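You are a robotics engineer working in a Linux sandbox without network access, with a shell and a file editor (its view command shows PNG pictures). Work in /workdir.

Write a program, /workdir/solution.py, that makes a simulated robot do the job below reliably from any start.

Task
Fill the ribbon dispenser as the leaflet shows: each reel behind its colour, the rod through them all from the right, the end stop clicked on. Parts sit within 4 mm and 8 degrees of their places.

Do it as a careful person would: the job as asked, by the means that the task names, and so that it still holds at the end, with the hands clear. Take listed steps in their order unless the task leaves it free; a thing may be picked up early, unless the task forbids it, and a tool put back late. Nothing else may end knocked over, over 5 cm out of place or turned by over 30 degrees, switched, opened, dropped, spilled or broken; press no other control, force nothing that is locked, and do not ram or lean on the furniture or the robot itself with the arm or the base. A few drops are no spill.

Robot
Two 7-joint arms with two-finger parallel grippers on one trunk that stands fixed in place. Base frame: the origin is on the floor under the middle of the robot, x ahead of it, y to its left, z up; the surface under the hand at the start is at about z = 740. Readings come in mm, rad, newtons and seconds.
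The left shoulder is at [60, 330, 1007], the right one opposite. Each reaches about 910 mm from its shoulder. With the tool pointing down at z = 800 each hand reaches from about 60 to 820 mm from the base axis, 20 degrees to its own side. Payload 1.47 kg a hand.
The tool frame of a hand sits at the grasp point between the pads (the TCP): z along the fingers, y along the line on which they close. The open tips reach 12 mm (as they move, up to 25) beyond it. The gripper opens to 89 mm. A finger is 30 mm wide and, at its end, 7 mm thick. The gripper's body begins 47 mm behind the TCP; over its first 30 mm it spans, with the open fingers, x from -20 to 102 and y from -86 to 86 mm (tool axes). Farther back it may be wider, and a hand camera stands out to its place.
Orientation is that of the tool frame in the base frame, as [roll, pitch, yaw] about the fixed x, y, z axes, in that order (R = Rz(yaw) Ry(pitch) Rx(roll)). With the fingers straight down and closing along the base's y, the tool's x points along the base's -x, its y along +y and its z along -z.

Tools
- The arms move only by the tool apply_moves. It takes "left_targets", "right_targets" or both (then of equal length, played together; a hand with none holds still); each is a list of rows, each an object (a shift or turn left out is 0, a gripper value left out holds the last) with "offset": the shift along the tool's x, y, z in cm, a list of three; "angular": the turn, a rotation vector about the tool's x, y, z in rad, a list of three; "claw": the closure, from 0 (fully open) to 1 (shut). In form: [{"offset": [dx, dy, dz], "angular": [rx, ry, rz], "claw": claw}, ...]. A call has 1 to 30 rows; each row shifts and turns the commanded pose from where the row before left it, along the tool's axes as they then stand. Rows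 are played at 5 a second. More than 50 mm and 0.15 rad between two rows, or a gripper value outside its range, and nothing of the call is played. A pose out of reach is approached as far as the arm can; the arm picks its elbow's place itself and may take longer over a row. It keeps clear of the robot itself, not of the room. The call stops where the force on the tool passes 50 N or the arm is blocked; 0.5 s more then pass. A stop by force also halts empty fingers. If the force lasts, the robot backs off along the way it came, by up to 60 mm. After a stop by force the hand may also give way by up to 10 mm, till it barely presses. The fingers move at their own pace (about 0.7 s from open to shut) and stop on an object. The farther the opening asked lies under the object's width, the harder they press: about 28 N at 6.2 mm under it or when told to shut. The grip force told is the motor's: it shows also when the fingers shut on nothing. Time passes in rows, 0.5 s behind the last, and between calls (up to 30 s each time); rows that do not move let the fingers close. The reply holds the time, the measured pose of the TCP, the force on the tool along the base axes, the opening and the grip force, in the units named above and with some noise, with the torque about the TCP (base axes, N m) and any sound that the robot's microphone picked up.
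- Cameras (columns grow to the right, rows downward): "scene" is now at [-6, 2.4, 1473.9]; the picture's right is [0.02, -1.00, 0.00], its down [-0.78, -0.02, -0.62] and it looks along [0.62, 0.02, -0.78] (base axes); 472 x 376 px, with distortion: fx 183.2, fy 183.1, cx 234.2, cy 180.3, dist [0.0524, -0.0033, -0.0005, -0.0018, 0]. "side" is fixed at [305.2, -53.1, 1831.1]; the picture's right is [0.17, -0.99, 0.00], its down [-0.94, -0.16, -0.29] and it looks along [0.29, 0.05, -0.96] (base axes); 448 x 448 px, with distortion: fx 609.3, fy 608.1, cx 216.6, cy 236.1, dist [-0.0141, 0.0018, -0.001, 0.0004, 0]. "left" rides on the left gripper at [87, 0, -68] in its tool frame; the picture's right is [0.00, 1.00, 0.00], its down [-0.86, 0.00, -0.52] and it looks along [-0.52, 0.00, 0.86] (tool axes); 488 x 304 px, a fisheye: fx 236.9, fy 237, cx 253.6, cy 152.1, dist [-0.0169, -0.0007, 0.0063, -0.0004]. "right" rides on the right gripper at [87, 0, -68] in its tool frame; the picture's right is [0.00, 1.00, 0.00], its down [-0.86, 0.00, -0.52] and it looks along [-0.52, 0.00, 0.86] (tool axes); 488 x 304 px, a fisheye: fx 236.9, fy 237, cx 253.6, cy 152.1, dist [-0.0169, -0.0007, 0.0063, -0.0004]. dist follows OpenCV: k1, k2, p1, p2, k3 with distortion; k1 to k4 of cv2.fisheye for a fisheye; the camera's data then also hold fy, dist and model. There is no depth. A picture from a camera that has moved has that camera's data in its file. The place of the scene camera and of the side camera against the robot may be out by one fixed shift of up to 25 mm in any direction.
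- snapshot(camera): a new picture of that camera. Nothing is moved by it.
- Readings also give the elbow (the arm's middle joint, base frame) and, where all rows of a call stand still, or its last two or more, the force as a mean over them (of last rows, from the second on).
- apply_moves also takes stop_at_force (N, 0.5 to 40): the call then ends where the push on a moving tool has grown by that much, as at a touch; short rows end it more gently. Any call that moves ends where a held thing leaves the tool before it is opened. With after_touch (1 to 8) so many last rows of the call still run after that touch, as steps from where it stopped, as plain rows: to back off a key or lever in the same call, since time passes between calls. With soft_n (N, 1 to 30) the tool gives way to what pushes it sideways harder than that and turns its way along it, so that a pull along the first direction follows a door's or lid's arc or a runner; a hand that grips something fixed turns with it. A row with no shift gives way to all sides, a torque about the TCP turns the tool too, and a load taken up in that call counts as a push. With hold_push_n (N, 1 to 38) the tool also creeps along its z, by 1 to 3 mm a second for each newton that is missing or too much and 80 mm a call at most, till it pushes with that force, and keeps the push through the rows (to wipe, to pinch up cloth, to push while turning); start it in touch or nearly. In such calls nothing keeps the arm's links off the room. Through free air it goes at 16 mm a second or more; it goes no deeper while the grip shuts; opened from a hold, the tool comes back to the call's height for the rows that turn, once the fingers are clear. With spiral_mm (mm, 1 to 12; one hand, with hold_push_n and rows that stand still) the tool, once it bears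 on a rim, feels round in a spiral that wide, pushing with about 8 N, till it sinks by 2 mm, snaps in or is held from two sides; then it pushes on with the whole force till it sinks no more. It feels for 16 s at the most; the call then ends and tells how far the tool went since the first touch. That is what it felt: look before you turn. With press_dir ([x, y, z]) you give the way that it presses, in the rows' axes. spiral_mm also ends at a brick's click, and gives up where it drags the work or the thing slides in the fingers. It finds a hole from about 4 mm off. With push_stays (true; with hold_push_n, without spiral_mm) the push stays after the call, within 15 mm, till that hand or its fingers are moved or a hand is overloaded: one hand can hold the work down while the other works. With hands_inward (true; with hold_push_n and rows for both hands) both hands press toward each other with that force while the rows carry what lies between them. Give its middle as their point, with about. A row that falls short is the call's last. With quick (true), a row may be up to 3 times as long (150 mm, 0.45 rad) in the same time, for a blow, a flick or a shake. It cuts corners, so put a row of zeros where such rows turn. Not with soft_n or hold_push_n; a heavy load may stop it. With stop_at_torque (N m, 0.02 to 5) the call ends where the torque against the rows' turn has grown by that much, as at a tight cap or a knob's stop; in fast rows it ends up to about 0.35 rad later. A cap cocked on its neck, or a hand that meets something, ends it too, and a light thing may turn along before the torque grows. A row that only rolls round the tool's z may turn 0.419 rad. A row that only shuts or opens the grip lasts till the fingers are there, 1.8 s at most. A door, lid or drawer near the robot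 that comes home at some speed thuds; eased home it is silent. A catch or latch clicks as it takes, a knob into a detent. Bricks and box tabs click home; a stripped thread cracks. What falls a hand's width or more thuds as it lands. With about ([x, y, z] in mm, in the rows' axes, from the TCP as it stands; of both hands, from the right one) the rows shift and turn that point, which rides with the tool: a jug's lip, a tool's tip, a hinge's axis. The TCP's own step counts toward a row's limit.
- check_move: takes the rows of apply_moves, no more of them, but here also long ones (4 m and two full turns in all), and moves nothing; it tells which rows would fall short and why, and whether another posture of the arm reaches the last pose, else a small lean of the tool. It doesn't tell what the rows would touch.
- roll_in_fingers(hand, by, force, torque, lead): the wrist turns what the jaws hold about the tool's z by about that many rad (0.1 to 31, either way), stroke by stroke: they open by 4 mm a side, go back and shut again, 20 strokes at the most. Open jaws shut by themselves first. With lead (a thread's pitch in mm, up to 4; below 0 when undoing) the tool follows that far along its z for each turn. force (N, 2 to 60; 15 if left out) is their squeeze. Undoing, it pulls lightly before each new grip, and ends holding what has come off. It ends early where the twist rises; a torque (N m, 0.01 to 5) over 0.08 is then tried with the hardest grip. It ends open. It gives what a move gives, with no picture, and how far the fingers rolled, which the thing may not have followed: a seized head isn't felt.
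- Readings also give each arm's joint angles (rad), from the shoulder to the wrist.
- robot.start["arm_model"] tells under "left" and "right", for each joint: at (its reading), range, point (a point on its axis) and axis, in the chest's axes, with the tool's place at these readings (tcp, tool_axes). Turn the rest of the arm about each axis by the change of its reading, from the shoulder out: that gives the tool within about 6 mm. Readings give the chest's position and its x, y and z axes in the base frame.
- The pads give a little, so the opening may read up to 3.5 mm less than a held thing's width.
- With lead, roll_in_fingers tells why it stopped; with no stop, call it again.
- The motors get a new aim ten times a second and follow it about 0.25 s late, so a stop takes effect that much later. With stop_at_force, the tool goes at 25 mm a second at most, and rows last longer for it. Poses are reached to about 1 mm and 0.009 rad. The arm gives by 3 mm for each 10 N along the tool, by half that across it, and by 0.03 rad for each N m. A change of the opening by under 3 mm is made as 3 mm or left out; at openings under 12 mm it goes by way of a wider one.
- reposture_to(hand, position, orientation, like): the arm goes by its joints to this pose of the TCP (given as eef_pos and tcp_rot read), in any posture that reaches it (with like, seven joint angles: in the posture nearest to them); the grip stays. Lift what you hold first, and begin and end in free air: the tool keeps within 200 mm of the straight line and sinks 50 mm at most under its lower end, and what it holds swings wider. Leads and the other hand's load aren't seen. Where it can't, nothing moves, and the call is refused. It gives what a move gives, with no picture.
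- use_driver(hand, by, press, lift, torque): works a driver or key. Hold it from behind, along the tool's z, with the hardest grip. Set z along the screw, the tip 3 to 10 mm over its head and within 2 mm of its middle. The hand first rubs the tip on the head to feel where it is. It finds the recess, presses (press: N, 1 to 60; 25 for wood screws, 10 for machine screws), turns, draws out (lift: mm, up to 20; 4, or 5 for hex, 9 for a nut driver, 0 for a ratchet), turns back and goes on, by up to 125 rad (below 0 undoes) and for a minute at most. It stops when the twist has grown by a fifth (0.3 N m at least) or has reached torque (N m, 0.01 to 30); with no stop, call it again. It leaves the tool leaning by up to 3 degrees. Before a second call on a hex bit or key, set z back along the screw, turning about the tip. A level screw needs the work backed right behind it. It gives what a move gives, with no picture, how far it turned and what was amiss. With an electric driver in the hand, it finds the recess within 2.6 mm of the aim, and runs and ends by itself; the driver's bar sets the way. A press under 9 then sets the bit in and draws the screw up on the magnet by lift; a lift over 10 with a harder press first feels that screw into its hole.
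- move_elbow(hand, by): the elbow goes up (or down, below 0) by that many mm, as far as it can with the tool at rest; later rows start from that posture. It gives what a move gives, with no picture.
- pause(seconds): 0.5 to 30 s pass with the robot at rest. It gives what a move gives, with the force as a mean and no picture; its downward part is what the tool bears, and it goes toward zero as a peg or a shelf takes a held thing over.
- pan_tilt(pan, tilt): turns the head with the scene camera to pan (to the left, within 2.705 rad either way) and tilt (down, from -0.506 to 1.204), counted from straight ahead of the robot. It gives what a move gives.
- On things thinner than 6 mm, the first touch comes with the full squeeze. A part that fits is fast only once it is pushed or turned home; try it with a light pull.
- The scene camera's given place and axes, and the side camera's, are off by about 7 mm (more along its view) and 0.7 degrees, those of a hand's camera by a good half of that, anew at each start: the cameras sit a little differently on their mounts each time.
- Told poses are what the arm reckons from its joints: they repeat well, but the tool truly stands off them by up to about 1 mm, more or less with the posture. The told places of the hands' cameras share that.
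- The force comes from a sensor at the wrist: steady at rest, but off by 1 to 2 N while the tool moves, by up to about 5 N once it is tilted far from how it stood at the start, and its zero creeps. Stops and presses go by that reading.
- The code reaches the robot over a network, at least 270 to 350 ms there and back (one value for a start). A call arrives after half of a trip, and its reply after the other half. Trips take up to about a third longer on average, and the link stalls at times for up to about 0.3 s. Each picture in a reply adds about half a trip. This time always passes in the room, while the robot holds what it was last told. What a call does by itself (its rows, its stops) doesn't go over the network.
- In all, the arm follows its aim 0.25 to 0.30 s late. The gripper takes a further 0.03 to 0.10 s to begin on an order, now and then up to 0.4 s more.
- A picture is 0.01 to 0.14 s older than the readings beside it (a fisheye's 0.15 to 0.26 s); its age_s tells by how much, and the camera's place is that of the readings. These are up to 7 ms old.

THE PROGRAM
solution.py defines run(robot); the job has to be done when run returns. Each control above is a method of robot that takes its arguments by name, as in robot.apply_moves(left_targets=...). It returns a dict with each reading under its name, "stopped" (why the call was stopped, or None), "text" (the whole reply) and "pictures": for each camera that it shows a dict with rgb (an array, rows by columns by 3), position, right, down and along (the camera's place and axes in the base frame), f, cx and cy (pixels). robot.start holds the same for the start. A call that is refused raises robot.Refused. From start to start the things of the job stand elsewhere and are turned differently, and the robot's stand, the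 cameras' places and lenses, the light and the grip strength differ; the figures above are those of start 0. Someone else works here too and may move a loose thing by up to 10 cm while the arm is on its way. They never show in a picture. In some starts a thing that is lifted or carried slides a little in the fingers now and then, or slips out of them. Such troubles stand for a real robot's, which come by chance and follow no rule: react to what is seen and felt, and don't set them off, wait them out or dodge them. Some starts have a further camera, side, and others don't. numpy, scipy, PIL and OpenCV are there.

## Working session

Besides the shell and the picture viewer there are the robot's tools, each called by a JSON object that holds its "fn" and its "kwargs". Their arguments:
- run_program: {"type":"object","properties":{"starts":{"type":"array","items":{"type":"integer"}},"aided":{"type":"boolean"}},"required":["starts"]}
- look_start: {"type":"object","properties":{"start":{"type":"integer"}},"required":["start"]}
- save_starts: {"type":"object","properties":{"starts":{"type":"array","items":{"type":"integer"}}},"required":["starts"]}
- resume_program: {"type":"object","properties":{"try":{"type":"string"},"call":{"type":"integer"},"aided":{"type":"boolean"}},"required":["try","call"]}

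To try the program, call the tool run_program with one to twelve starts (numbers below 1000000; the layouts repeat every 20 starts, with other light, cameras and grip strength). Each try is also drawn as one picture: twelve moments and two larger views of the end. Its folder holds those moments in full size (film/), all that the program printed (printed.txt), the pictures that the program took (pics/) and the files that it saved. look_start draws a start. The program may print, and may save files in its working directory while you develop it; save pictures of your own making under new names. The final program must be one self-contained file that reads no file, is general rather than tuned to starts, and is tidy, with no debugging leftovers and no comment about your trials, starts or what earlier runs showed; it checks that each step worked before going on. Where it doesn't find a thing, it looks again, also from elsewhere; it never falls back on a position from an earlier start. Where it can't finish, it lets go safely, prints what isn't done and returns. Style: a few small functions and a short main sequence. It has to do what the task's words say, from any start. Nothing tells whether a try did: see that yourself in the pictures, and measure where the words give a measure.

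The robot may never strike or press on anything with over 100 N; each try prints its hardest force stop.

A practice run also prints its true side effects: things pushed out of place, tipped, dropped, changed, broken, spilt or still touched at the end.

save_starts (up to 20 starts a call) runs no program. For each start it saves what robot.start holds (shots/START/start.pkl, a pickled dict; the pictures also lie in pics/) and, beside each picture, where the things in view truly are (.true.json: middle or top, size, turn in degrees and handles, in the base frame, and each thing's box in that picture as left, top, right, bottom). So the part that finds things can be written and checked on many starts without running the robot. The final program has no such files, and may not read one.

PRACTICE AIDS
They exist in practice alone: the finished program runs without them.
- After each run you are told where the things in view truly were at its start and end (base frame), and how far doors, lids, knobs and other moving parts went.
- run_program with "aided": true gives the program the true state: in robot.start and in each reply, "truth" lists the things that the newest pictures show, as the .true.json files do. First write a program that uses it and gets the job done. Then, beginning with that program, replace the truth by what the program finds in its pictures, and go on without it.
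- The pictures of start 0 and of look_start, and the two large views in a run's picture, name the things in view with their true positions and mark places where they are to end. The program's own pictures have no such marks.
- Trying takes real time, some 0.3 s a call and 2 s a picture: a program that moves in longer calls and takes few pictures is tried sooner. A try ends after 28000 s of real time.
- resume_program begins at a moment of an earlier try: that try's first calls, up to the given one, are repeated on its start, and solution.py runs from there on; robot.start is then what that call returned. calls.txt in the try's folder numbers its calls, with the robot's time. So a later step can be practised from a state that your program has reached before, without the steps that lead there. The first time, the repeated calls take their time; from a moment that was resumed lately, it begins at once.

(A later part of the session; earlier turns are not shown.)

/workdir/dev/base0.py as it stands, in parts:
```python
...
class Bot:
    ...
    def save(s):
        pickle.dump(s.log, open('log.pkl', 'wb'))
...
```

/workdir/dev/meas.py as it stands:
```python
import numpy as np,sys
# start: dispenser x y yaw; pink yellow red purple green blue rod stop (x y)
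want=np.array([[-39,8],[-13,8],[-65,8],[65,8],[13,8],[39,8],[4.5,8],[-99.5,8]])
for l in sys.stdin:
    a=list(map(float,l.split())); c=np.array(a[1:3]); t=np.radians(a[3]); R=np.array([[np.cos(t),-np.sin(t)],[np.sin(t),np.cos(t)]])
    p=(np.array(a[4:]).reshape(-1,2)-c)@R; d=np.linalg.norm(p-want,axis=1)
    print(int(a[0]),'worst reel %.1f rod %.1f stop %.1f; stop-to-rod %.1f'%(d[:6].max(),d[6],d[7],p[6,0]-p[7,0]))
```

{"fn": "run_program", "kwargs": {"starts": [160,161,162,163,164,165,166,167,168,169,170,171], "aided": false}}

```text
start 160: the program ran to its end; ended at 511 s after 261 calls; force stops 0; side effects: none; picture: runs/029_start160/film.png
truly, at the start (base frame, mm): ribbon dispenser middle [623.0, 29.0, 780.0], turned -15.0 degrees; pink satin reel middle [655.0, 303.0, 775.0], turned 58.0 degrees; yellow satin reel middle [626.0, 256.0, 775.0], turned 58.0 degrees; red satin reel middle [597.0, 210.0, 775.0], turned 58.0 degrees; purple satin reel middle [651.0, -145.0, 775.0], turned 86.0 degrees; green satin reel middle [647.0, -199.0, 775.0], turned 86.0 degrees; blue satin reel middle [643.0, -254.0, 775.0], turned 86.0 degrees; dispenser rod middle [419.0, -177.0, 768.0], turned -14.0 degrees; end stop middle [464.0, 134.0, 759.0], turned -178.0 degrees; cap rest middle [465.0, 134.0, 746.0], turned -87.0 degrees; rod rest middle [419.0, -172.0, 755.0], turned -104.0 degrees; reel holder middle [626.0, 256.0, 746.0], turned -122.0 degrees; reel holder middle [647.0, -199.0, 746.0], turned -94.0 degrees
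truly, at the end (base frame, mm): ribbon dispenser middle [556.0, 6.0, 780.0], turned -90.0 degrees; pink satin reel middle [564.0, 46.0, 798.0], turned 180.0 degrees; yellow satin reel middle [563.0, 20.0, 798.0], turned 180.0 degrees; red satin reel middle [564.0, 72.0, 798.0], turned 180.0 degrees; purple satin reel middle [563.0, -58.0, 798.0], turned 180.0 degrees; green satin reel middle [563.0, -7.0, 798.0], turned 180.0 degrees; blue satin reel middle [563.0, -33.0, 798.0], turned 180.0 degrees; dispenser rod middle [564.0, 0.0, 799.0], turned 0.0 degrees; end stop middle [564.0, 105.0, 799.0], turned 180.0 degrees; reel holder middle [626.0, 256.0, 746.0], turned -122.0 degrees; rod rest middle [419.0, -172.0, 755.0], turned -104.0 degrees; reel holder middle [647.0, -199.0, 746.0], turned -94.0 degrees; cap rest middle [464.0, 134.0, 746.0], turned -87.0 degrees; tissue paper pack middle [595.0, -560.0, 752.0], turned -93.0 degrees; notions box middle [330.0, -622.0, 800.0], turned -180.0 degrees; paper bag pack middle [595.0, 660.0, 755.0], turned -88.0 degrees
The dispenser is filled.

start 161: the program ran to its end; ended at 521 s after 275 calls; force stops 0; side effects: none; picture: runs/029_start161/film.png
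truly, at the start (base frame, mm): ribbon dispenser middle [629.0, -1.0, 780.0], turned -33.0 degrees; pink satin reel middle [672.0, 296.0, 775.0], turned 54.0 degrees; yellow satin reel middle [640.0, 251.0, 775.0], turned 54.0 degrees; red satin reel middle [609.0, 207.0, 775.0], turned 55.0 degrees; purple satin reel middle [597.0, -179.0, 775.0], turned 126.0 degrees; green satin reel middle [629.0, -223.0, 775.0], turned 126.0 degrees; blue satin reel middle [661.0, -268.0, 775.0], turned 126.0 degrees; dispenser rod middle [477.0, -291.0, 768.0], turned -10.0 degrees; end stop middle [425.0, 84.0, 759.0], turned 179.0 degrees; rod rest middle [477.0, -285.0, 755.0], turned -100.0 degrees; cap rest middle [426.0, 84.0, 746.0], turned -90.0 degrees; reel holder middle [629.0, -223.0, 746.0], turned -54.0 degrees
truly, at the end (base frame, mm): ribbon dispenser middle [580.0, 1.0, 780.0], turned -90.0 degrees; pink satin reel middle [588.0, 40.0, 798.0], turned 180.0 degrees; yellow satin reel middle [588.0, 13.0, 798.0], turned 180.0 degrees; red satin reel middle [588.0, 65.0, 798.0], turned 180.0 degrees; purple satin reel middle [587.0, -63.0, 798.0], turned 0.0 degrees; green satin reel middle [588.0, -12.0, 798.0], turned 180.0 degrees; blue satin reel middle [588.0, -37.0, 798.0], turned 180.0 degrees; dispenser rod middle [587.0, -5.0, 799.0], turned 0.0 degrees; end stop middle [588.0, 101.0, 799.0], turned 180.0 degrees; rod rest middle [477.0, -285.0, 755.0], turned -100.0 degrees; reel holder middle [639.0, 252.0, 746.0], turned -126.0 degrees; reel holder middle [629.0, -223.0, 746.0], turned -54.0 degrees; cap rest middle [425.0, 85.0, 746.0], turned -91.0 degrees; paper bag pack middle [645.0, 610.0, 755.0], turned -88.0 degrees; tissue paper pack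 middle [645.0, -610.0, 752.0], turned -93.0 degrees; notions box middle [380.0, -672.0, 800.0], turned 180.0 degrees
The dispenser is filled.

start 162: the program ran to its end; ended at 529 s after 273 calls; force stops 0; side effects: none; picture: runs/029_start162/film.png
truly, at the start (base frame, mm): ribbon dispenser middle [641.0, -78.0, 780.0], turned 175.0 degrees; pink satin reel middle [635.0, 295.0, 775.0], turned 119.0 degrees; yellow satin reel middle [662.0, 247.0, 775.0], turned 119.0 degrees; red satin reel middle [689.0, 199.0, 775.0], turned 119.0 degrees; purple satin reel middle [566.0, -228.0, 775.0], turned 60.0 degrees; green satin reel middle [539.0, -276.0, 775.0], turned 60.0 degrees; blue satin reel middle [512.0, -323.0, 775.0], turned 60.0 degrees; dispenser rod middle [409.0, -218.0, 768.0], turned 4.0 degrees; end stop middle [501.0, 106.0, 759.0], turned -146.0 degrees; notions box middle [380.0, 622.0, 800.0], turned 0.0 degrees; rod rest middle [408.0, -213.0, 755.0], turned -86.0 degrees; reel holder middle [539.0, -276.0, 746.0], turned -120.0 degrees; paper bag pack middle [645.0, 560.0, 755.0], turned -88.0 degrees
truly, at the end (base frame, mm): ribbon dispenser middle [519.0, -51.0, 780.0], turned -90.0 degrees; pink satin reel middle [527.0, -12.0, 798.0], turned 0.0 degrees; yellow satin reel middle [527.0, -39.0, 798.0], turned 0.0 degrees; red satin reel middle [527.0, 14.0, 798.0], turned 180.0 degrees; purple satin reel middle [526.0, -116.0, 798.0], turned 0.0 degrees; green satin reel middle [526.0, -64.0, 798.0], turned 0.0 degrees; blue satin reel middle [526.0, -89.0, 798.0], turned 0.0 degrees; dispenser rod middle [527.0, -57.0, 799.0], turned 0.0 degrees; end stop middle [527.0, 49.0, 799.0], turned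 180.0 degrees; reel holder middle [541.0, -277.0, 746.0], turned -119.0 degrees; rod rest middle [408.0, -213.0, 755.0], turned -86.0 degrees; reel holder middle [665.0, 248.0, 746.0], turned -61.0 degrees; cap rest middle [502.0, 106.0, 746.0], turned -55.0 degrees; paper bag pack middle [645.0, 560.0, 755.0], turned -88.0 degrees; notions box middle [380.0, 622.0, 800.0], turned 0.0 degrees; tissue paper pack middle [645.0, -660.0, 752.0], turned -93.0 degrees
The dispenser is filled.

start 163: the program ran to its end; ended at 493 s after 265 calls; force stops 0; side effects: none; picture: runs/029_start163/film.png
truly, at the start (base frame, mm): ribbon dispenser middle [500.0, 55.0, 780.0], turned -169.0 degrees; pink satin reel middle [602.0, 319.0, 775.0], turned 110.0 degrees; yellow satin reel middle [621.0, 268.0, 775.0], turned 110.0 degrees; red satin reel middle [641.0, 216.0, 775.0], turned 111.0 degrees; purple satin reel middle [630.0, -125.0, 775.0], turned 98.0 degrees; green satin reel middle [638.0, -179.0, 775.0], turned 98.0 degrees; blue satin reel middle [647.0, -234.0, 775.0], turned 98.0 degrees; dispenser rod middle [441.0, -150.0, 768.0], turned 14.0 degrees; end stop middle [475.0, 195.0, 759.0], turned -149.0 degrees; notions box middle [380.0, 672.0, 800.0], turned 0.0 degrees; notions box middle [380.0, -672.0, 800.0], turned 180.0 degrees; tissue paper pack middle [645.0, -610.0, 752.0], turned -93.0 degrees; paper bag pack middle [645.0, 610.0, 755.0], turned -88.0 degrees
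truly, at the end (base frame, mm): ribbon dispenser middle [533.0, 24.0, 780.0], turned -90.0 degrees; pink satin reel middle [540.0, 62.0, 798.0], turned 0.0 degrees; yellow satin reel middle [541.0, 37.0, 798.0], turned 180.0 degrees; red satin reel middle [541.0, 88.0, 798.0], turned 180.0 degrees; purple satin reel middle [540.0, -41.0, 798.0], turned 0.0 degrees; green satin reel middle [541.0, 11.0, 798.0], turned 180.0 degrees; blue satin reel middle [540.0, -15.0, 798.0], turned 180.0 degrees; dispenser rod middle [540.0, 18.0, 799.0], turned 0.0 degrees; end stop middle [540.0, 123.0, 799.0], turned 180.0 degrees; reel holder middle [621.0, 268.0, 746.0], turned -70.0 degrees; cap rest middle [476.0, 195.0, 746.0], turned -58.0 degrees; rod rest middle [439.0, -145.0, 755.0], turned -76.0 degrees; reel holder middle [638.0, -179.0, 746.0], turned -82.0 degrees; paper bag pack middle [645.0, 610.0, 755.0], turned -88.0 degrees; tissue paper pack middle [645.0, -610.0, 752.0], turned -93.0 degrees; notions box middle [380.0, 672.0, 800.0], turned 0.0 degrees
The dispenser is filled.

start 164: the program ran to its end; ended at 594 s after 299 calls; force stops 0; side effects: none; picture: runs/029_start164/film.png
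truly, at the start (base frame, mm): ribbon dispenser middle [579.0, 29.0, 780.0], turned 92.0 degrees; pink satin reel middle [719.0, 332.0, 775.0], turned 93.0 degrees; yellow satin reel middle [723.0, 277.0, 775.0], turned 93.0 degrees; red satin reel middle [726.0, 222.0, 775.0], turned 93.0 degrees; purple satin reel middle [661.0, -261.0, 775.0], turned 69.0 degrees; green satin reel middle [641.0, -312.0, 775.0], turned 69.0 degrees; blue satin reel middle [622.0, -363.0, 775.0], turned 69.0 degrees; dispenser rod middle [449.0, -142.0, 768.0], turned -18.0 degrees; end stop middle [518.0, 218.0, 759.0], turned -179.0 degrees; rod rest middle [450.0, -137.0, 755.0], turned -108.0 degrees; cap rest middle [519.0, 218.0, 746.0], turned -89.0 degrees; reel holder middle [641.0, -312.0, 746.0], turned -111.0 degrees
truly, at the end (base frame, mm): ribbon dispenser middle [592.0, 17.0, 780.0], turned -90.0 degrees; pink satin reel middle [600.0, 56.0, 798.0], turned 0.0 degrees; yellow satin reel middle [600.0, 29.0, 798.0], turned -180.0 degrees; red satin reel middle [600.0, 81.0, 798.0], turned 0.0 degrees; purple satin reel middle [600.0, -50.0, 798.0], turned 0.0 degrees; green satin reel middle [600.0, 3.0, 798.0], turned 0.0 degrees; blue satin reel middle [600.0, -23.0, 798.0], turned 0.0 degrees; dispenser rod middle [600.0, 11.0, 799.0], turned 0.0 degrees; end stop middle [600.0, 116.0, 799.0], turned -180.0 degrees; cap rest middle [519.0, 218.0, 746.0], turned -89.0 degrees; reel holder middle [644.0, -313.0, 746.0], turned -112.0 degrees; rod rest middle [450.0, -137.0, 755.0], turned -107.0 degrees; reel holder middle [724.0, 277.0, 746.0], turned -87.0 degrees; paper bag pack middle [645.0, 610.0, 755.0], turned -88.0 degrees; tissue paper pack middle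 [645.0, -610.0, 752.0], turned -93.0 degrees; notions box middle [380.0, 672.0, 800.0], turned 0.0 degrees
The dispenser is filled.

start 165: the program ran to its end; ended at 523 s after 267 calls; force stops 0; side effects: none; picture: runs/029_start165/film.png
truly, at the start (base frame, mm): ribbon dispenser middle [605.0, 75.0, 780.0], turned -38.0 degrees; pink satin reel middle [641.0, 348.0, 775.0], turned 82.0 degrees; yellow satin reel middle [633.0, 294.0, 775.0], turned 82.0 degrees; red satin reel middle [626.0, 240.0, 775.0], turned 82.0 degrees; purple satin reel middle [607.0, -80.0, 775.0], turned 82.0 degrees; green satin reel middle [600.0, -135.0, 775.0], turned 82.0 degrees; blue satin reel middle [593.0, -189.0, 775.0], turned 83.0 degrees; dispenser rod middle [392.0, -156.0, 768.0], turned 26.0 degrees; end stop middle [427.0, 265.0, 759.0], turned 149.0 degrees; notions box middle [330.0, 722.0, 800.0], turned 0.0 degrees; rod rest middle [389.0, -151.0, 755.0], turned -64.0 degrees; reel holder middle [600.0, -135.0, 746.0], turned -98.0 degrees; paper bag pack middle [595.0, 660.0, 755.0], turned -88.0 degrees; cap rest middle [427.0, 264.0, 746.0], turned -120.0 degrees
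truly, at the end (base frame, mm): ribbon dispenser middle [484.0, 19.0, 780.0], turned -90.0 degrees; pink satin reel middle [492.0, 57.0, 798.0], turned 180.0 degrees; yellow satin reel middle [492.0, 32.0, 798.0], turned -26.0 degrees; red satin reel middle [492.0, 83.0, 798.0], turned 180.0 degrees; purple satin reel middle [492.0, -45.0, 798.0], turned 180.0 degrees; green satin reel middle [492.0, 7.0, 798.0], turned 180.0 degrees; blue satin reel middle [492.0, -20.0, 798.0], turned 0.0 degrees; dispenser rod middle [492.0, 13.0, 799.0], turned 0.0 degrees; end stop middle [493.0, 119.0, 799.0], turned 179.0 degrees; cap rest middle [425.0, 265.0, 746.0], turned -120.0 degrees; reel holder middle [632.0, 294.0, 746.0], turned -98.0 degrees; rod rest middle [389.0, -151.0, 755.0], turned -64.0 degrees; reel holder middle [599.0, -135.0, 746.0], turned -97.0 degrees; tissue paper pack middle [595.0, -560.0, 752.0], turned -93.0 degrees; notions box middle [330.0, -622.0, 800.0], turned 180.0 degrees; paper bag pack middle [595.0, 660.0, 755.0], turned -88.0 degrees
The dispenser is filled.

start 166: the program ran to its end; ended at 498 s after 266 calls; force stops 0; side effects: none; picture: runs/029_start166/film.png
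truly, at the start (base frame, mm): ribbon dispenser middle [484.0, -43.0, 780.0], turned 66.0 degrees; pink satin reel middle [566.0, 236.0, 775.0], turned 87.0 degrees; yellow satin reel middle [563.0, 181.0, 775.0], turned 87.0 degrees; red satin reel middle [561.0, 126.0, 775.0], turned 87.0 degrees; purple satin reel middle [531.0, -316.0, 775.0], turned 90.0 degrees; green satin reel middle [531.0, -371.0, 775.0], turned 90.0 degrees; blue satin reel middle [531.0, -426.0, 775.0], turned 90.0 degrees; dispenser rod middle [425.0, -339.0, 768.0], turned 6.0 degrees; end stop middle [461.0, 156.0, 759.0], turned -146.0 degrees; reel holder middle [531.0, -371.0, 746.0], turned -90.0 degrees; rod rest middle [423.0, -333.0, 755.0], turned -84.0 degrees; leaflet middle [800.0, -105.0, 873.0], turned -99.0 degrees; cap rest middle [461.0, 156.0, 746.0], turned -55.0 degrees; reel holder middle [563.0, 181.0, 746.0], turned -93.0 degrees; tissue paper pack middle [595.0, -660.0, 752.0], turned -93.0 degrees
truly, at the end (base frame, mm): ribbon dispenser middle [484.0, -33.0, 780.0], turned -90.0 degrees; pink satin reel middle [491.0, 6.0, 798.0], turned 0.0 degrees; yellow satin reel middle [492.0, -20.0, 798.0], turned 0.0 degrees; red satin reel middle [491.0, 32.0, 798.0], turned -180.0 degrees; purple satin reel middle [492.0, -99.0, 798.0], turned -180.0 degrees; green satin reel middle [492.0, -45.0, 798.0], turned -180.0 degrees; blue satin reel middle [492.0, -72.0, 798.0], turned -180.0 degrees; dispenser rod middle [492.0, -39.0, 799.0], turned 0.0 degrees; end stop middle [491.0, 67.0, 799.0], turned -180.0 degrees; reel holder middle [529.0, -371.0, 746.0], turned -90.0 degrees; rod rest middle [423.0, -333.0, 755.0], turned -84.0 degrees; reel holder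 middle [563.0, 181.0, 746.0], turned -93.0 degrees; cap rest middle [461.0, 156.0, 746.0], turned -55.0 degrees; paper bag pack middle [595.0, 560.0, 755.0], turned -88.0 degrees; notions box middle [330.0, 622.0, 800.0], turned 0.0 degrees; tissue paper pack middle [595.0, -660.0, 752.0], turned -93.0 degrees
The dispenser is filled.

start 167: the program ran to its end; ended at 511 s after 276 calls; force stops 0; side effects: none; picture: runs/029_start167/film.png
truly, at the start (base frame, mm): ribbon dispenser middle [633.0, -4.0, 780.0], turned -103.0 degrees; pink satin reel middle [696.0, 341.0, 775.0], turned 108.0 degrees; yellow satin reel middle [713.0, 289.0, 775.0], turned 109.0 degrees; red satin reel middle [731.0, 237.0, 775.0], turned 109.0 degrees; purple satin reel middle [708.0, -182.0, 775.0], turned 102.0 degrees; green satin reel middle [719.0, -236.0, 775.0], turned 102.0 degrees; blue satin reel middle [731.0, -290.0, 775.0], turned 102.0 degrees; dispenser rod middle [589.0, -310.0, 768.0], turned 7.0 degrees; end stop middle [513.0, 138.0, 759.0], turned 161.0 degrees; cap rest middle [514.0, 138.0, 746.0], turned -108.0 degrees; reel holder middle [713.0, 289.0, 746.0], turned -71.0 degrees; rod rest middle [587.0, -304.0, 755.0], turned -83.0 degrees; reel holder middle [719.0, -236.0, 746.0], turned -78.0 degrees; paper bag pack middle [695.0, 610.0, 755.0], turned -88.0 degrees
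truly, at the end (base frame, mm): ribbon dispenser middle [571.0, -37.0, 780.0], turned -105.0 degrees; pink satin reel middle [588.0, -1.0, 798.0], turned 165.0 degrees; yellow satin reel middle [581.0, -27.0, 798.0], turned 165.0 degrees; red satin reel middle [595.0, 24.0, 798.0], turned 165.0 degrees; purple satin reel middle [562.0, -100.0, 798.0], turned 165.0 degrees; green satin reel middle [575.0, -51.0, 798.0], turned 163.0 degrees; blue satin reel middle [568.0, -75.0, 798.0], turned 165.0 degrees; dispenser rod middle [577.0, -44.0, 799.0], turned -15.0 degrees; end stop middle [603.0, 58.0, 799.0], turned 165.0 degrees; rod rest middle [588.0, -304.0, 755.0], turned -82.0 degrees; cap rest middle [514.0, 138.0, 746.0], turned -108.0 degrees; reel holder middle [713.0, 289.0, 746.0], turned -71.0 degrees; reel holder middle [721.0, -236.0, 746.0], turned -78.0 degrees; notions box middle [430.0, 672.0, 800.0], turned 0.0 degrees; notions box middle [430.0, -672.0, 800.0], turned 180.0 degrees; paper bag pack middle [695.0, 610.0, 755.0], turned -88.0 degrees
Trouble: the dispenser is no longer where it was.
The dispenser is filled.

start 168: the program ran to its end; ended at 544 s after 276 calls; force stops 0; side effects: none; picture: runs/029_start168/film.png
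truly, at the start (base frame, mm): ribbon dispenser middle [522.0, 72.0, 780.0], turned -112.0 degrees; pink satin reel middle [549.0, 335.0, 775.0], turned 102.0 degrees; yellow satin reel middle [560.0, 282.0, 775.0], turned 102.0 degrees; red satin reel middle [572.0, 228.0, 775.0], turned 102.0 degrees; purple satin reel middle [674.0, -202.0, 775.0], turned 54.0 degrees; green satin reel middle [642.0, -247.0, 775.0], turned 54.0 degrees; blue satin reel middle [610.0, -292.0, 775.0], turned 54.0 degrees; dispenser rod middle [473.0, -162.0, 768.0], turned 20.0 degrees; end stop middle [357.0, 133.0, 759.0], turned -178.0 degrees; rod rest middle [470.0, -157.0, 755.0], turned -70.0 degrees; cap rest middle [357.0, 133.0, 746.0], turned -87.0 degrees; reel holder middle [560.0, 282.0, 746.0], turned -78.0 degrees; leaflet middle [738.0, 185.0, 873.0], turned -88.0 degrees; reel holder middle [642.0, -247.0, 746.0], turned -126.0 degrees
truly, at the end (base frame, mm): ribbon dispenser middle [524.0, 74.0, 780.0], turned -112.0 degrees; pink satin reel middle [545.0, 106.0, 798.0], turned 158.0 degrees; yellow satin reel middle [536.0, 83.0, 798.0], turned 158.0 degrees; red satin reel middle [556.0, 133.0, 798.0], turned -15.0 degrees; purple satin reel middle [507.0, 12.0, 798.0], turned -22.0 degrees; green satin reel middle [526.0, 59.0, 798.0], turned -22.0 degrees; blue satin reel middle [517.0, 35.0, 798.0], turned -22.0 degrees; dispenser rod middle [529.0, 66.0, 799.0], turned -22.0 degrees; end stop middle [568.0, 164.0, 799.0], turned 158.0 degrees; reel holder middle [562.0, 282.0, 746.0], turned -77.0 degrees; reel holder middle [642.0, -247.0, 746.0], turned -126.0 degrees; rod rest middle [470.0, -157.0, 755.0], turned -69.0 degrees; leaflet middle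 [738.0, 185.0, 873.0], turned -88.0 degrees; tissue paper pack middle [595.0, -560.0, 752.0], turned -93.0 degrees; cap rest middle [358.0, 133.0, 746.0], turned -87.0 degrees; notions box middle [330.0, -622.0, 800.0], turned -180.0 degrees
The dispenser is filled.

start 169: the program ran to its end; ended at 569 s after 293 calls; force stops 0; side effects: none; picture: runs/029_start169/film.png
truly, at the start (base frame, mm): ribbon dispenser middle [525.0, 52.0, 780.0], turned -179.0 degrees; pink satin reel middle [607.0, 302.0, 775.0], turned 116.0 degrees; yellow satin reel middle [631.0, 252.0, 775.0], turned 116.0 degrees; red satin reel middle [655.0, 203.0, 775.0], turned 116.0 degrees; purple satin reel middle [698.0, -236.0, 775.0], turned 123.0 degrees; green satin reel middle [728.0, -282.0, 775.0], turned 123.0 degrees; blue satin reel middle [758.0, -328.0, 775.0], turned 123.0 degrees; dispenser rod middle [522.0, -225.0, 768.0], turned 27.0 degrees; end stop middle [407.0, 183.0, 759.0], turned 161.0 degrees; notions box middle [380.0, -672.0, 800.0], turned 180.0 degrees; cap rest middle [407.0, 183.0, 746.0], turned -108.0 degrees; reel holder middle [631.0, 252.0, 746.0], turned -64.0 degrees; tissue paper pack middle [645.0, -610.0, 752.0], turned -93.0 degrees
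truly, at the end (base frame, mm): ribbon dispenser middle [472.0, 27.0, 780.0], turned -90.0 degrees; pink satin reel middle [479.0, 65.0, 798.0], turned 180.0 degrees; yellow satin reel middle [479.0, 40.0, 798.0], turned 180.0 degrees; red satin reel middle [479.0, 94.0, 798.0], turned 0.0 degrees; purple satin reel middle [479.0, -38.0, 798.0], turned 180.0 degrees; green satin reel middle [479.0, 15.0, 798.0], turned 180.0 degrees; blue satin reel middle [479.0, -11.0, 798.0], turned 180.0 degrees; dispenser rod middle [480.0, 22.0, 799.0], turned 0.0 degrees; end stop middle [480.0, 127.0, 799.0], turned 2.0 degrees; rod rest middle [519.0, -220.0, 755.0], turned -63.0 degrees; reel holder middle [630.0, 252.0, 746.0], turned -65.0 degrees; cap rest middle [406.0, 183.0, 746.0], turned -108.0 degrees; reel holder middle [728.0, -282.0, 746.0], turned -57.0 degrees; paper bag pack middle [645.0, 610.0, 755.0], turned -88.0 degrees; tissue paper pack middle [645.0, -610.0, 752.0], turned -93.0 degrees; notions box middle [380.0, 672.0, 800.0], turned 0.0 degrees
Trouble: the dispenser has been moved.
The dispenser is filled.

start 170: the program ran to its end; ended at 527 s after 267 calls; force stops 0; side effects: none; picture: runs/029_start170/film.png
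truly, at the start (base frame, mm): ribbon dispenser middle [660.0, -18.0, 780.0], turned -144.0 degrees; pink satin reel middle [689.0, 296.0, 775.0], turned 112.0 degrees; yellow satin reel middle [710.0, 245.0, 775.0], turned 112.0 degrees; red satin reel middle [731.0, 194.0, 775.0], turned 113.0 degrees; purple satin reel middle [581.0, -194.0, 775.0], turned 91.0 degrees; green satin reel middle [582.0, -249.0, 775.0], turned 91.0 degrees; blue satin reel middle [582.0, -304.0, 775.0], turned 91.0 degrees; dispenser rod middle [466.0, -264.0, 768.0], turned -11.0 degrees; end stop middle [465.0, 177.0, 759.0], turned -163.0 degrees; notions box middle [380.0, 672.0, 800.0], turned 0.0 degrees; rod rest middle [467.0, -258.0, 755.0], turned -101.0 degrees; paper bag pack middle [645.0, 610.0, 755.0], turned -88.0 degrees; reel holder middle [582.0, -249.0, 746.0], turned -89.0 degrees
truly, at the end (base frame, mm): ribbon dispenser middle [520.0, 3.0, 780.0], turned -90.0 degrees; pink satin reel middle [528.0, 42.0, 798.0], turned 180.0 degrees; yellow satin reel middle [528.0, 15.0, 798.0], turned -180.0 degrees; red satin reel middle [527.0, 67.0, 798.0], turned -180.0 degrees; purple satin reel middle [528.0, -61.0, 798.0], turned 0.0 degrees; green satin reel middle [527.0, -9.0, 798.0], turned 0.0 degrees; blue satin reel middle [528.0, -35.0, 798.0], turned 0.0 degrees; dispenser rod middle [528.0, -3.0, 799.0], turned 0.0 degrees; end stop middle [527.0, 103.0, 799.0], turned -180.0 degrees; rod rest middle [467.0, -259.0, 755.0], turned -101.0 degrees; reel holder middle [584.0, -249.0, 746.0], turned -89.0 degrees; cap rest middle [465.0, 177.0, 746.0], turned -72.0 degrees; reel holder middle [712.0, 246.0, 746.0], turned -68.0 degrees; paper bag pack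 middle [645.0, 610.0, 755.0], turned -88.0 degrees; tissue paper pack middle [645.0, -610.0, 752.0], turned -93.0 degrees; notions box middle [380.0, 672.0, 800.0], turned 0.0 degrees
The dispenser is filled.

start 171: the program ran to its end; ended at 556 s after 295 calls; force stops 0; side effects: none; picture: runs/029_start171/film.png
truly, at the start (base frame, mm): ribbon dispenser middle [542.0, 79.0, 780.0], turned -1.0 degrees; pink satin reel middle [671.0, 363.0, 775.0], turned 61.0 degrees; yellow satin reel middle [645.0, 315.0, 775.0], turned 61.0 degrees; red satin reel middle [618.0, 267.0, 775.0], turned 61.0 degrees; purple satin reel middle [534.0, -30.0, 775.0], turned 75.0 degrees; green satin reel middle [520.0, -83.0, 775.0], turned 75.0 degrees; blue satin reel middle [506.0, -137.0, 775.0], turned 75.0 degrees; dispenser rod middle [389.0, -134.0, 768.0], turned -8.0 degrees; end stop middle [382.0, 229.0, 759.0], turned 160.0 degrees; notions box middle [330.0, 772.0, 800.0], turned 0.0 degrees; rod rest middle [389.0, -128.0, 755.0], turned -98.0 degrees; reel holder middle [520.0, -83.0, 746.0], turned -105.0 degrees; paper bag pack middle [595.0, 710.0, 755.0], turned -88.0 degrees
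truly, at the end (base frame, mm): ribbon dispenser middle [532.0, 124.0, 780.0], turned -90.0 degrees; pink satin reel middle [539.0, 161.0, 798.0], turned -180.0 degrees; yellow satin reel middle [539.0, 136.0, 798.0], turned -180.0 degrees; red satin reel middle [539.0, 190.0, 798.0], turned 0.0 degrees; purple satin reel middle [539.0, 57.0, 798.0], turned -180.0 degrees; green satin reel middle [539.0, 109.0, 798.0], turned -180.0 degrees; blue satin reel middle [539.0, 83.0, 798.0], turned -180.0 degrees; dispenser rod middle [539.0, 118.0, 799.0], turned 0.0 degrees; end stop middle [538.0, 223.0, 799.0], turned -180.0 degrees; reel holder middle [646.0, 314.0, 746.0], turned -119.0 degrees; cap rest middle [381.0, 229.0, 746.0], turned -109.0 degrees; tissue paper pack middle [595.0, -510.0, 752.0], turned -93.0 degrees; rod rest middle [389.0, -128.0, 755.0], turned -98.0 degrees; notions box middle [330.0, -572.0, 800.0], turned 180.0 degrees; reel holder middle [519.0, -83.0, 746.0], turned -104.0 degrees; leaflet middle [867.0, 171.0, 873.0], turned -100.0 degrees
The dispenser is filled.
```

```bash
cd /workdir && python3 dev/meas.py <<'E'
160 556 6 -90 564 46 563 20 564 72 563 -58 563 -7 563 -33 564 0 564 105
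161 580 1 -90 588 40 588 13 588 65 587 -63 588 -12 588 -37 587 -5 588 101
162 519 -51 -90 527 -12 527 -39 527 14 526 -116 526 -64 526 -89 527 -57 527 49
163 533 24 -90 540 62 541 37 541 88 540 -41 541 11 540 -15 540 18 540 123
164 592 17 -90 600 56 600 29 600 81 600 -50 600 3 600 -23 600 11 600 116
165 484 19 -90 492 57 492 32 492 83 492 -45 492 7 492 -20 492 13 493 119
166 484 -33 -90 491 6 492 -20 491 32 492 -99 492 -45 492 -72 492 -39 491 67
167 571 -37 -105 588 -1 581 -27 595 24 562 -100 575 -51 568 -75 577 -44 603 58
168 524 74 -112 545 106 536 83 556 133 507 12 526 59 517 35 529 66 568 164
169 472 27 -90 479 65 479 40 479 94 479 -38 479 15 479 -11 480 22 480 127
170 520 3 -90 528 42 528 15 527 67 528 -61 527 -9 528 -35 528 -3 527 103
171 532 124 -90 539 161 539 136 539 190 539 57 539 109 539 83 539 118 538 223
E
ls runs/029_start167 runs/029_start169; head -60 runs/029_start167/calls.txt | cut -c1-200
```

```text
160 worst reel 1.4 rod 1.5 stop 0.5; stop-to-rod 105.0
161 worst reel 1.4 rod 1.8 stop 0.5; stop-to-rod 106.0
162 worst reel 1.4 rod 1.5 stop 0.5; stop-to-rod 106.0
163 worst reel 1.4 rod 1.8 stop 1.1; stop-to-rod 105.0
164 worst reel 2.0 rod 1.5 stop 0.5; stop-to-rod 105.0
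165 worst reel 1.0 rod 1.5 stop 1.1; stop-to-rod 106.0
166 worst reel 1.0 rod 1.5 stop 1.1; stop-to-rod 106.0
167 worst reel 1.9 rod 0.8 stop 1.8; stop-to-rod 105.3
168 worst reel 1.7 rod 1.1 stop 1.0; stop-to-rod 105.5
169 worst reel 2.2 rod 0.5 stop 0.5; stop-to-rod 105.0
170 worst reel 1.4 rod 1.5 stop 1.1; stop-to-rod 106.0
171 worst reel 2.2 rod 1.8 stop 2.1; stop-to-rod 105.0
runs/029_start167:
calls.txt
film
film.png
pics
printed.txt
solution.py

runs/029_start169:
calls.txt
film
film.png
pics
printed.txt
solution.py
1 5.8 s reposture_to
2 11.5 s reposture_to
3 12.9 s apply_moves
4 13.2 s snapshot
5 15.7 s apply_moves
6 16.0 s snapshot
7 18.4 s apply_moves
8 18.8 s snapshot
9 22.0 s apply_moves
10 23.5 s apply_moves
11 23.8 s snapshot
12 26.2 s apply_moves
13 26.5 s snapshot
14 29.0 s apply_moves
15 29.2 s snapshot
16 32.5 s apply_moves
17 40.9 s apply_moves
18 41.2 s snapshot
19 43.1 s apply_moves
20 44.5 s apply_moves
21 44.8 s snapshot
22 51.7 s apply_moves
23 53.1 s apply_moves
24 53.4 s snapshot
25 55.9 s apply_moves
26 56.2 s snapshot
27 58.6 s apply_moves
28 58.9 s snapshot
29 62.2 s apply_moves
30 63.6 s apply_moves
31 63.9 s snapshot
32 66.3 s apply_moves
33 66.7 s snapshot
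34 69.1 s apply_moves
35 69.4 s snapshot
36 72.7 s apply_moves
37 78.4 s apply_moves
38 78.7 s snapshot
39 80.6 s apply_moves
40 80.9 s snapshot
41 83.1 s apply_moves
42 83.4 s snapshot
43 85.7 s apply_moves
44 86.0 s snapshot
45 89.0 s apply_moves
46 89.3 s snapshot
47 94.2 s apply_moves
48 94.5 s snapshot
49 98.1 s apply_moves
50 98.4 s snapshot
51 105.6 s apply_moves
52 108.8 s apply_moves
53 109.1 s snapshot
54 111.0 s apply_moves
55 111.3 s snapshot
56 113.6 s apply_moves
57 113.8 s snapshot
58 116.3 s apply_moves
59 116.6 s snapshot
60 119.8 s apply_moves
```

View /workdir/runs/029_start167/film.png

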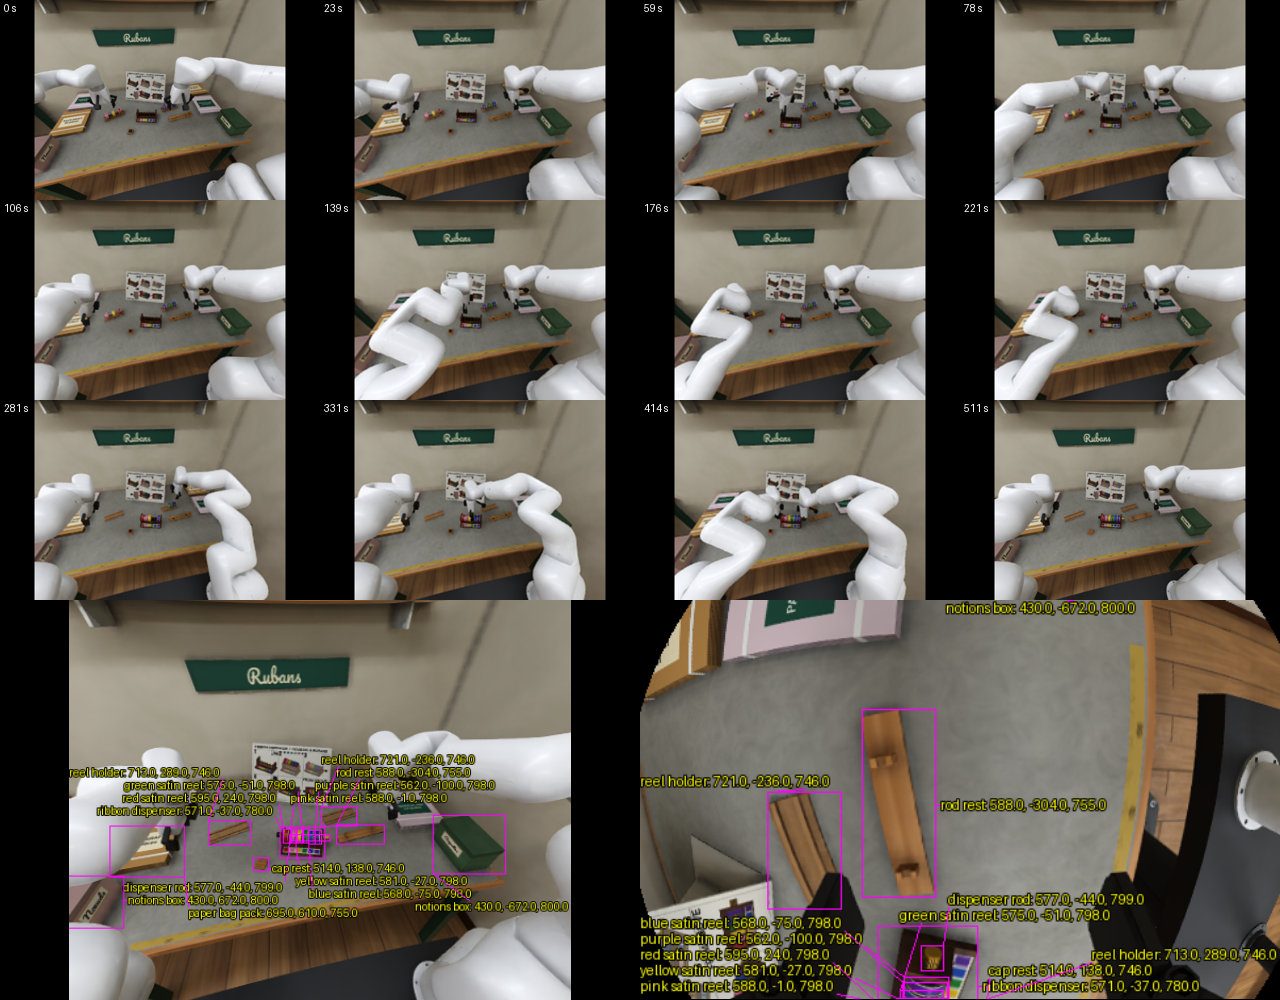

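View /workdir/runs/029_start165/film.png

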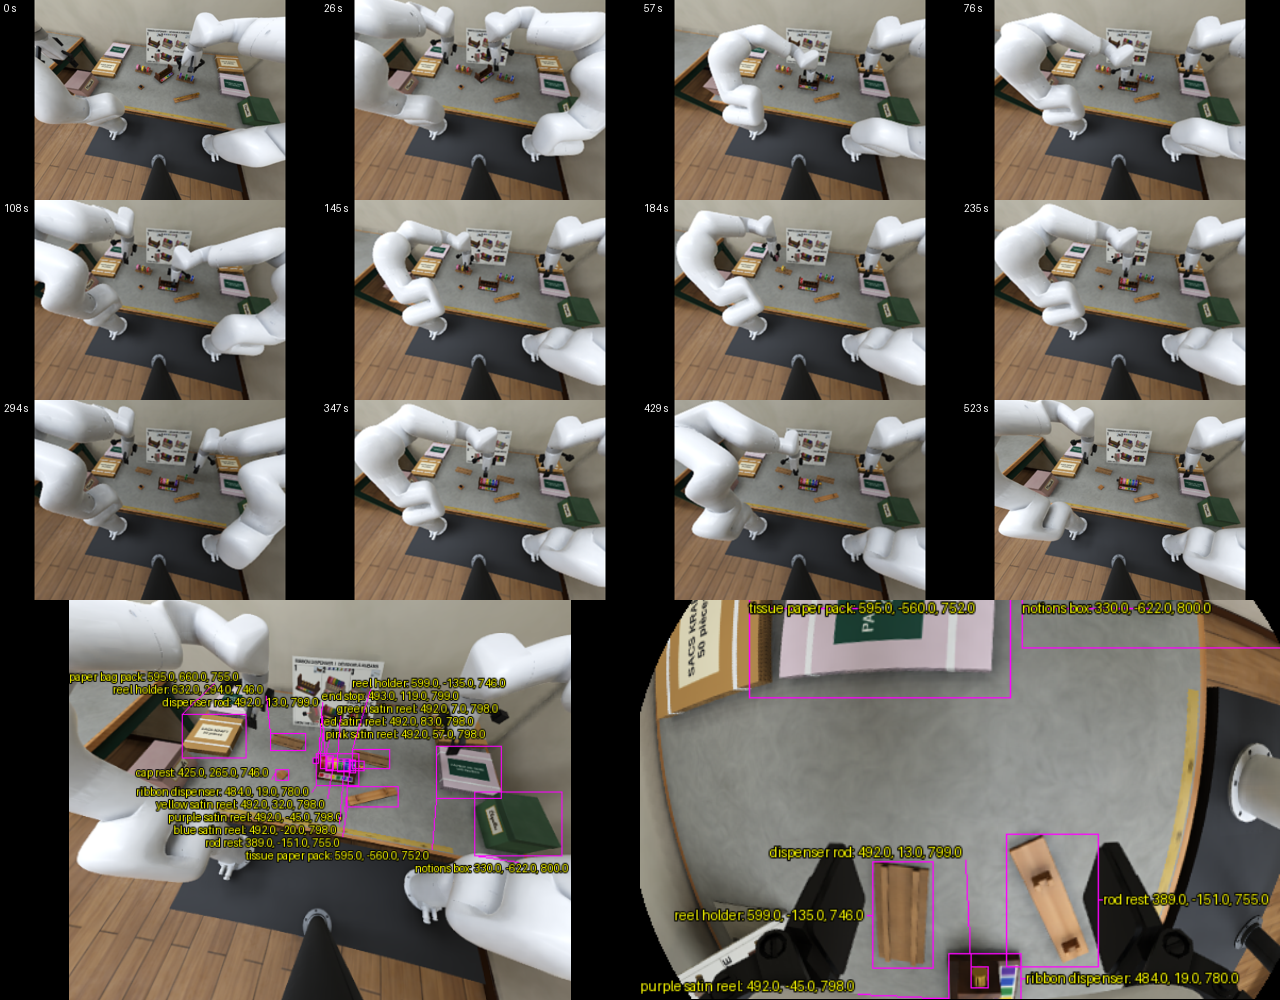

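```bash
cd /workdir && cat > dev/ends.py <<'E'
import sys,glob
from PIL import Image,ImageDraw
runs=sorted(glob.glob(f'runs/{sys.argv[1]}_start*'))
W,H=420,300
S=Image.new('RGB',(W*3,H*((len(runs)+2)//3)))
for i,r in enumerate(runs):
    f=sorted(glob.glob(r+'/pics/*_left.png'))[-1]
    im=Image.open(f).convert('RGB').crop((113,20,393,220)).resize((W,H),Image.LANCZOS)
    ImageDraw.Draw(im).text((4,4),r[-3:],fill=(255,255,0))
    S.paste(im,(i%3*W,i//3*H))
S.save(f'dev/ends_{sys.argv[1]}.png')
E
python3 dev/ends.py 029; ls runs/029_start167/pics | head -40
```

```text
000_left.json
000_left.png
000_right.json
000_right.png
000_scene.json
000_scene.png
000_side.json
000_side.png
006_left.json
006_left.png
008_left.json
008_left.png
011_left.json
011_left.png
015_right.json
015_right.png
017_right.json
017_right.png
020_right.json
020_right.png
024_right.json
024_right.png
027_right.json
027_right.png
031_left.json
031_left.png
033_left.json
033_left.png
036_left.json
036_left.png
039_right.json
039_right.png
042_right.json
042_right.png
045_right.json
045_right.png
049_left.json
049_left.png
051_left.json
051_left.png
```

View /workdir/dev/ends_029.png

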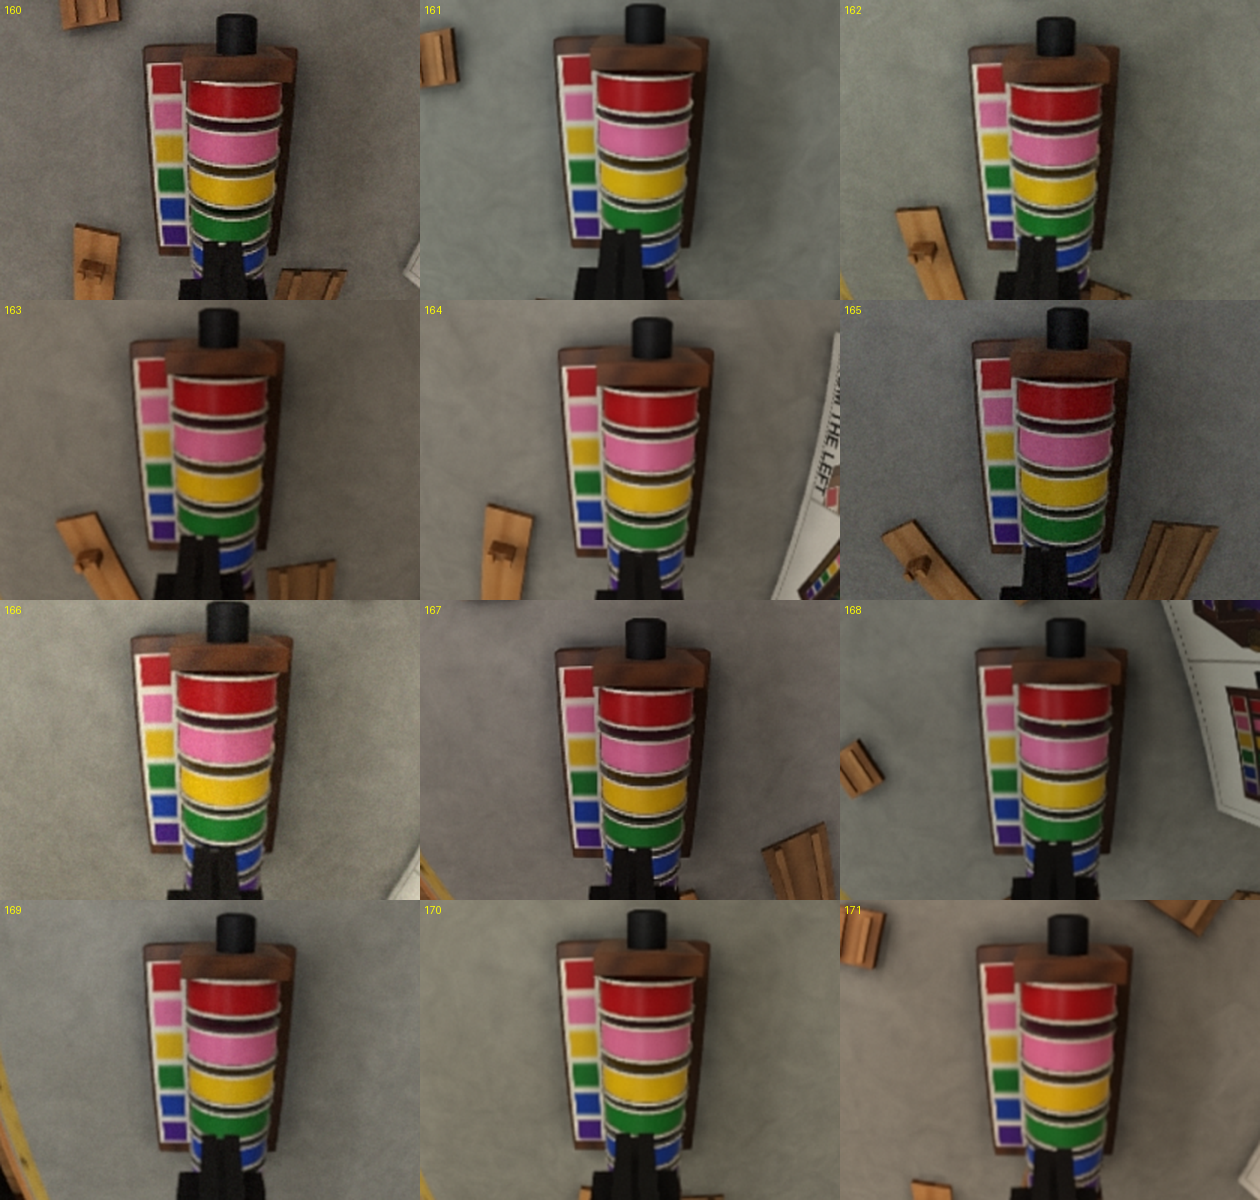

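```bash
cd /workdir; ls dev/*.png | grep -i leaf; ls runs/029_start164/pics | grep png | tr '\n' ' '
```

```text
000_left.png 000_right.png 000_scene.png 000_side.png 006_left.png 008_left.png 011_left.png 015_right.png 017_right.png 020_right.png 024_left.png 026_left.png 030_left.png 040_left.png 044_left.png 046_left.png 048_left.png 051_left.png 054_left.png 057_left.png 059_left.png 063_right.png 066_right.png 068_right.png 070_right.png 073_right.png 076_right.png 078_right.png 082_left.png 084_left.png 089_left.png 093_left.png 097_left.png 100_left.png 104_left.png 107_left.png 109_left.png 112_left.png 117_left.png 120_left.png 125_left.png 128_left.png 130_left.png 133_left.png 138_left.png 140_left.png 145_left.png 149_right.png 151_right.png 155_right.png 159_right.png 164_right.png 167_right.png 172_right.png 174_right.png 177_right.png 180_right.png 185_right.png 188_right.png 193_right.png 195_right.png 198_right.png 201_right.png 206_right.png 208_right.png 212_right.png 217_left.png 220_right.png 225_right.png 228_right.png 235_left.png 237_left.png 251_left.png 253_left.png 292_left.png 294_left.png 296_left.png 299_left.png 300_left.png 304_left.png 311_left.png 313_left.png 316_left.png 342_left.png 
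```

```bash
cd /workdir && python3 - <<'E'
from PIL import Image
S=Image.new('RGB',(1464,1216))
for i,n in enumerate(['006_left','008_left','011_left','015_right','017_right','020_right','051_left','054_left','057_left','059_left','070_right','076_right']):
    S.paste(Image.open(f'runs/029_start164/pics/{n}.png').convert('RGB'),(i%3*488,i//3*304))
S.save('dev/leaf_a.png')
im=Image.open('runs/029_start167/pics/000_scene.png'); print(im.size)
E
```

```text
(472, 376)
```

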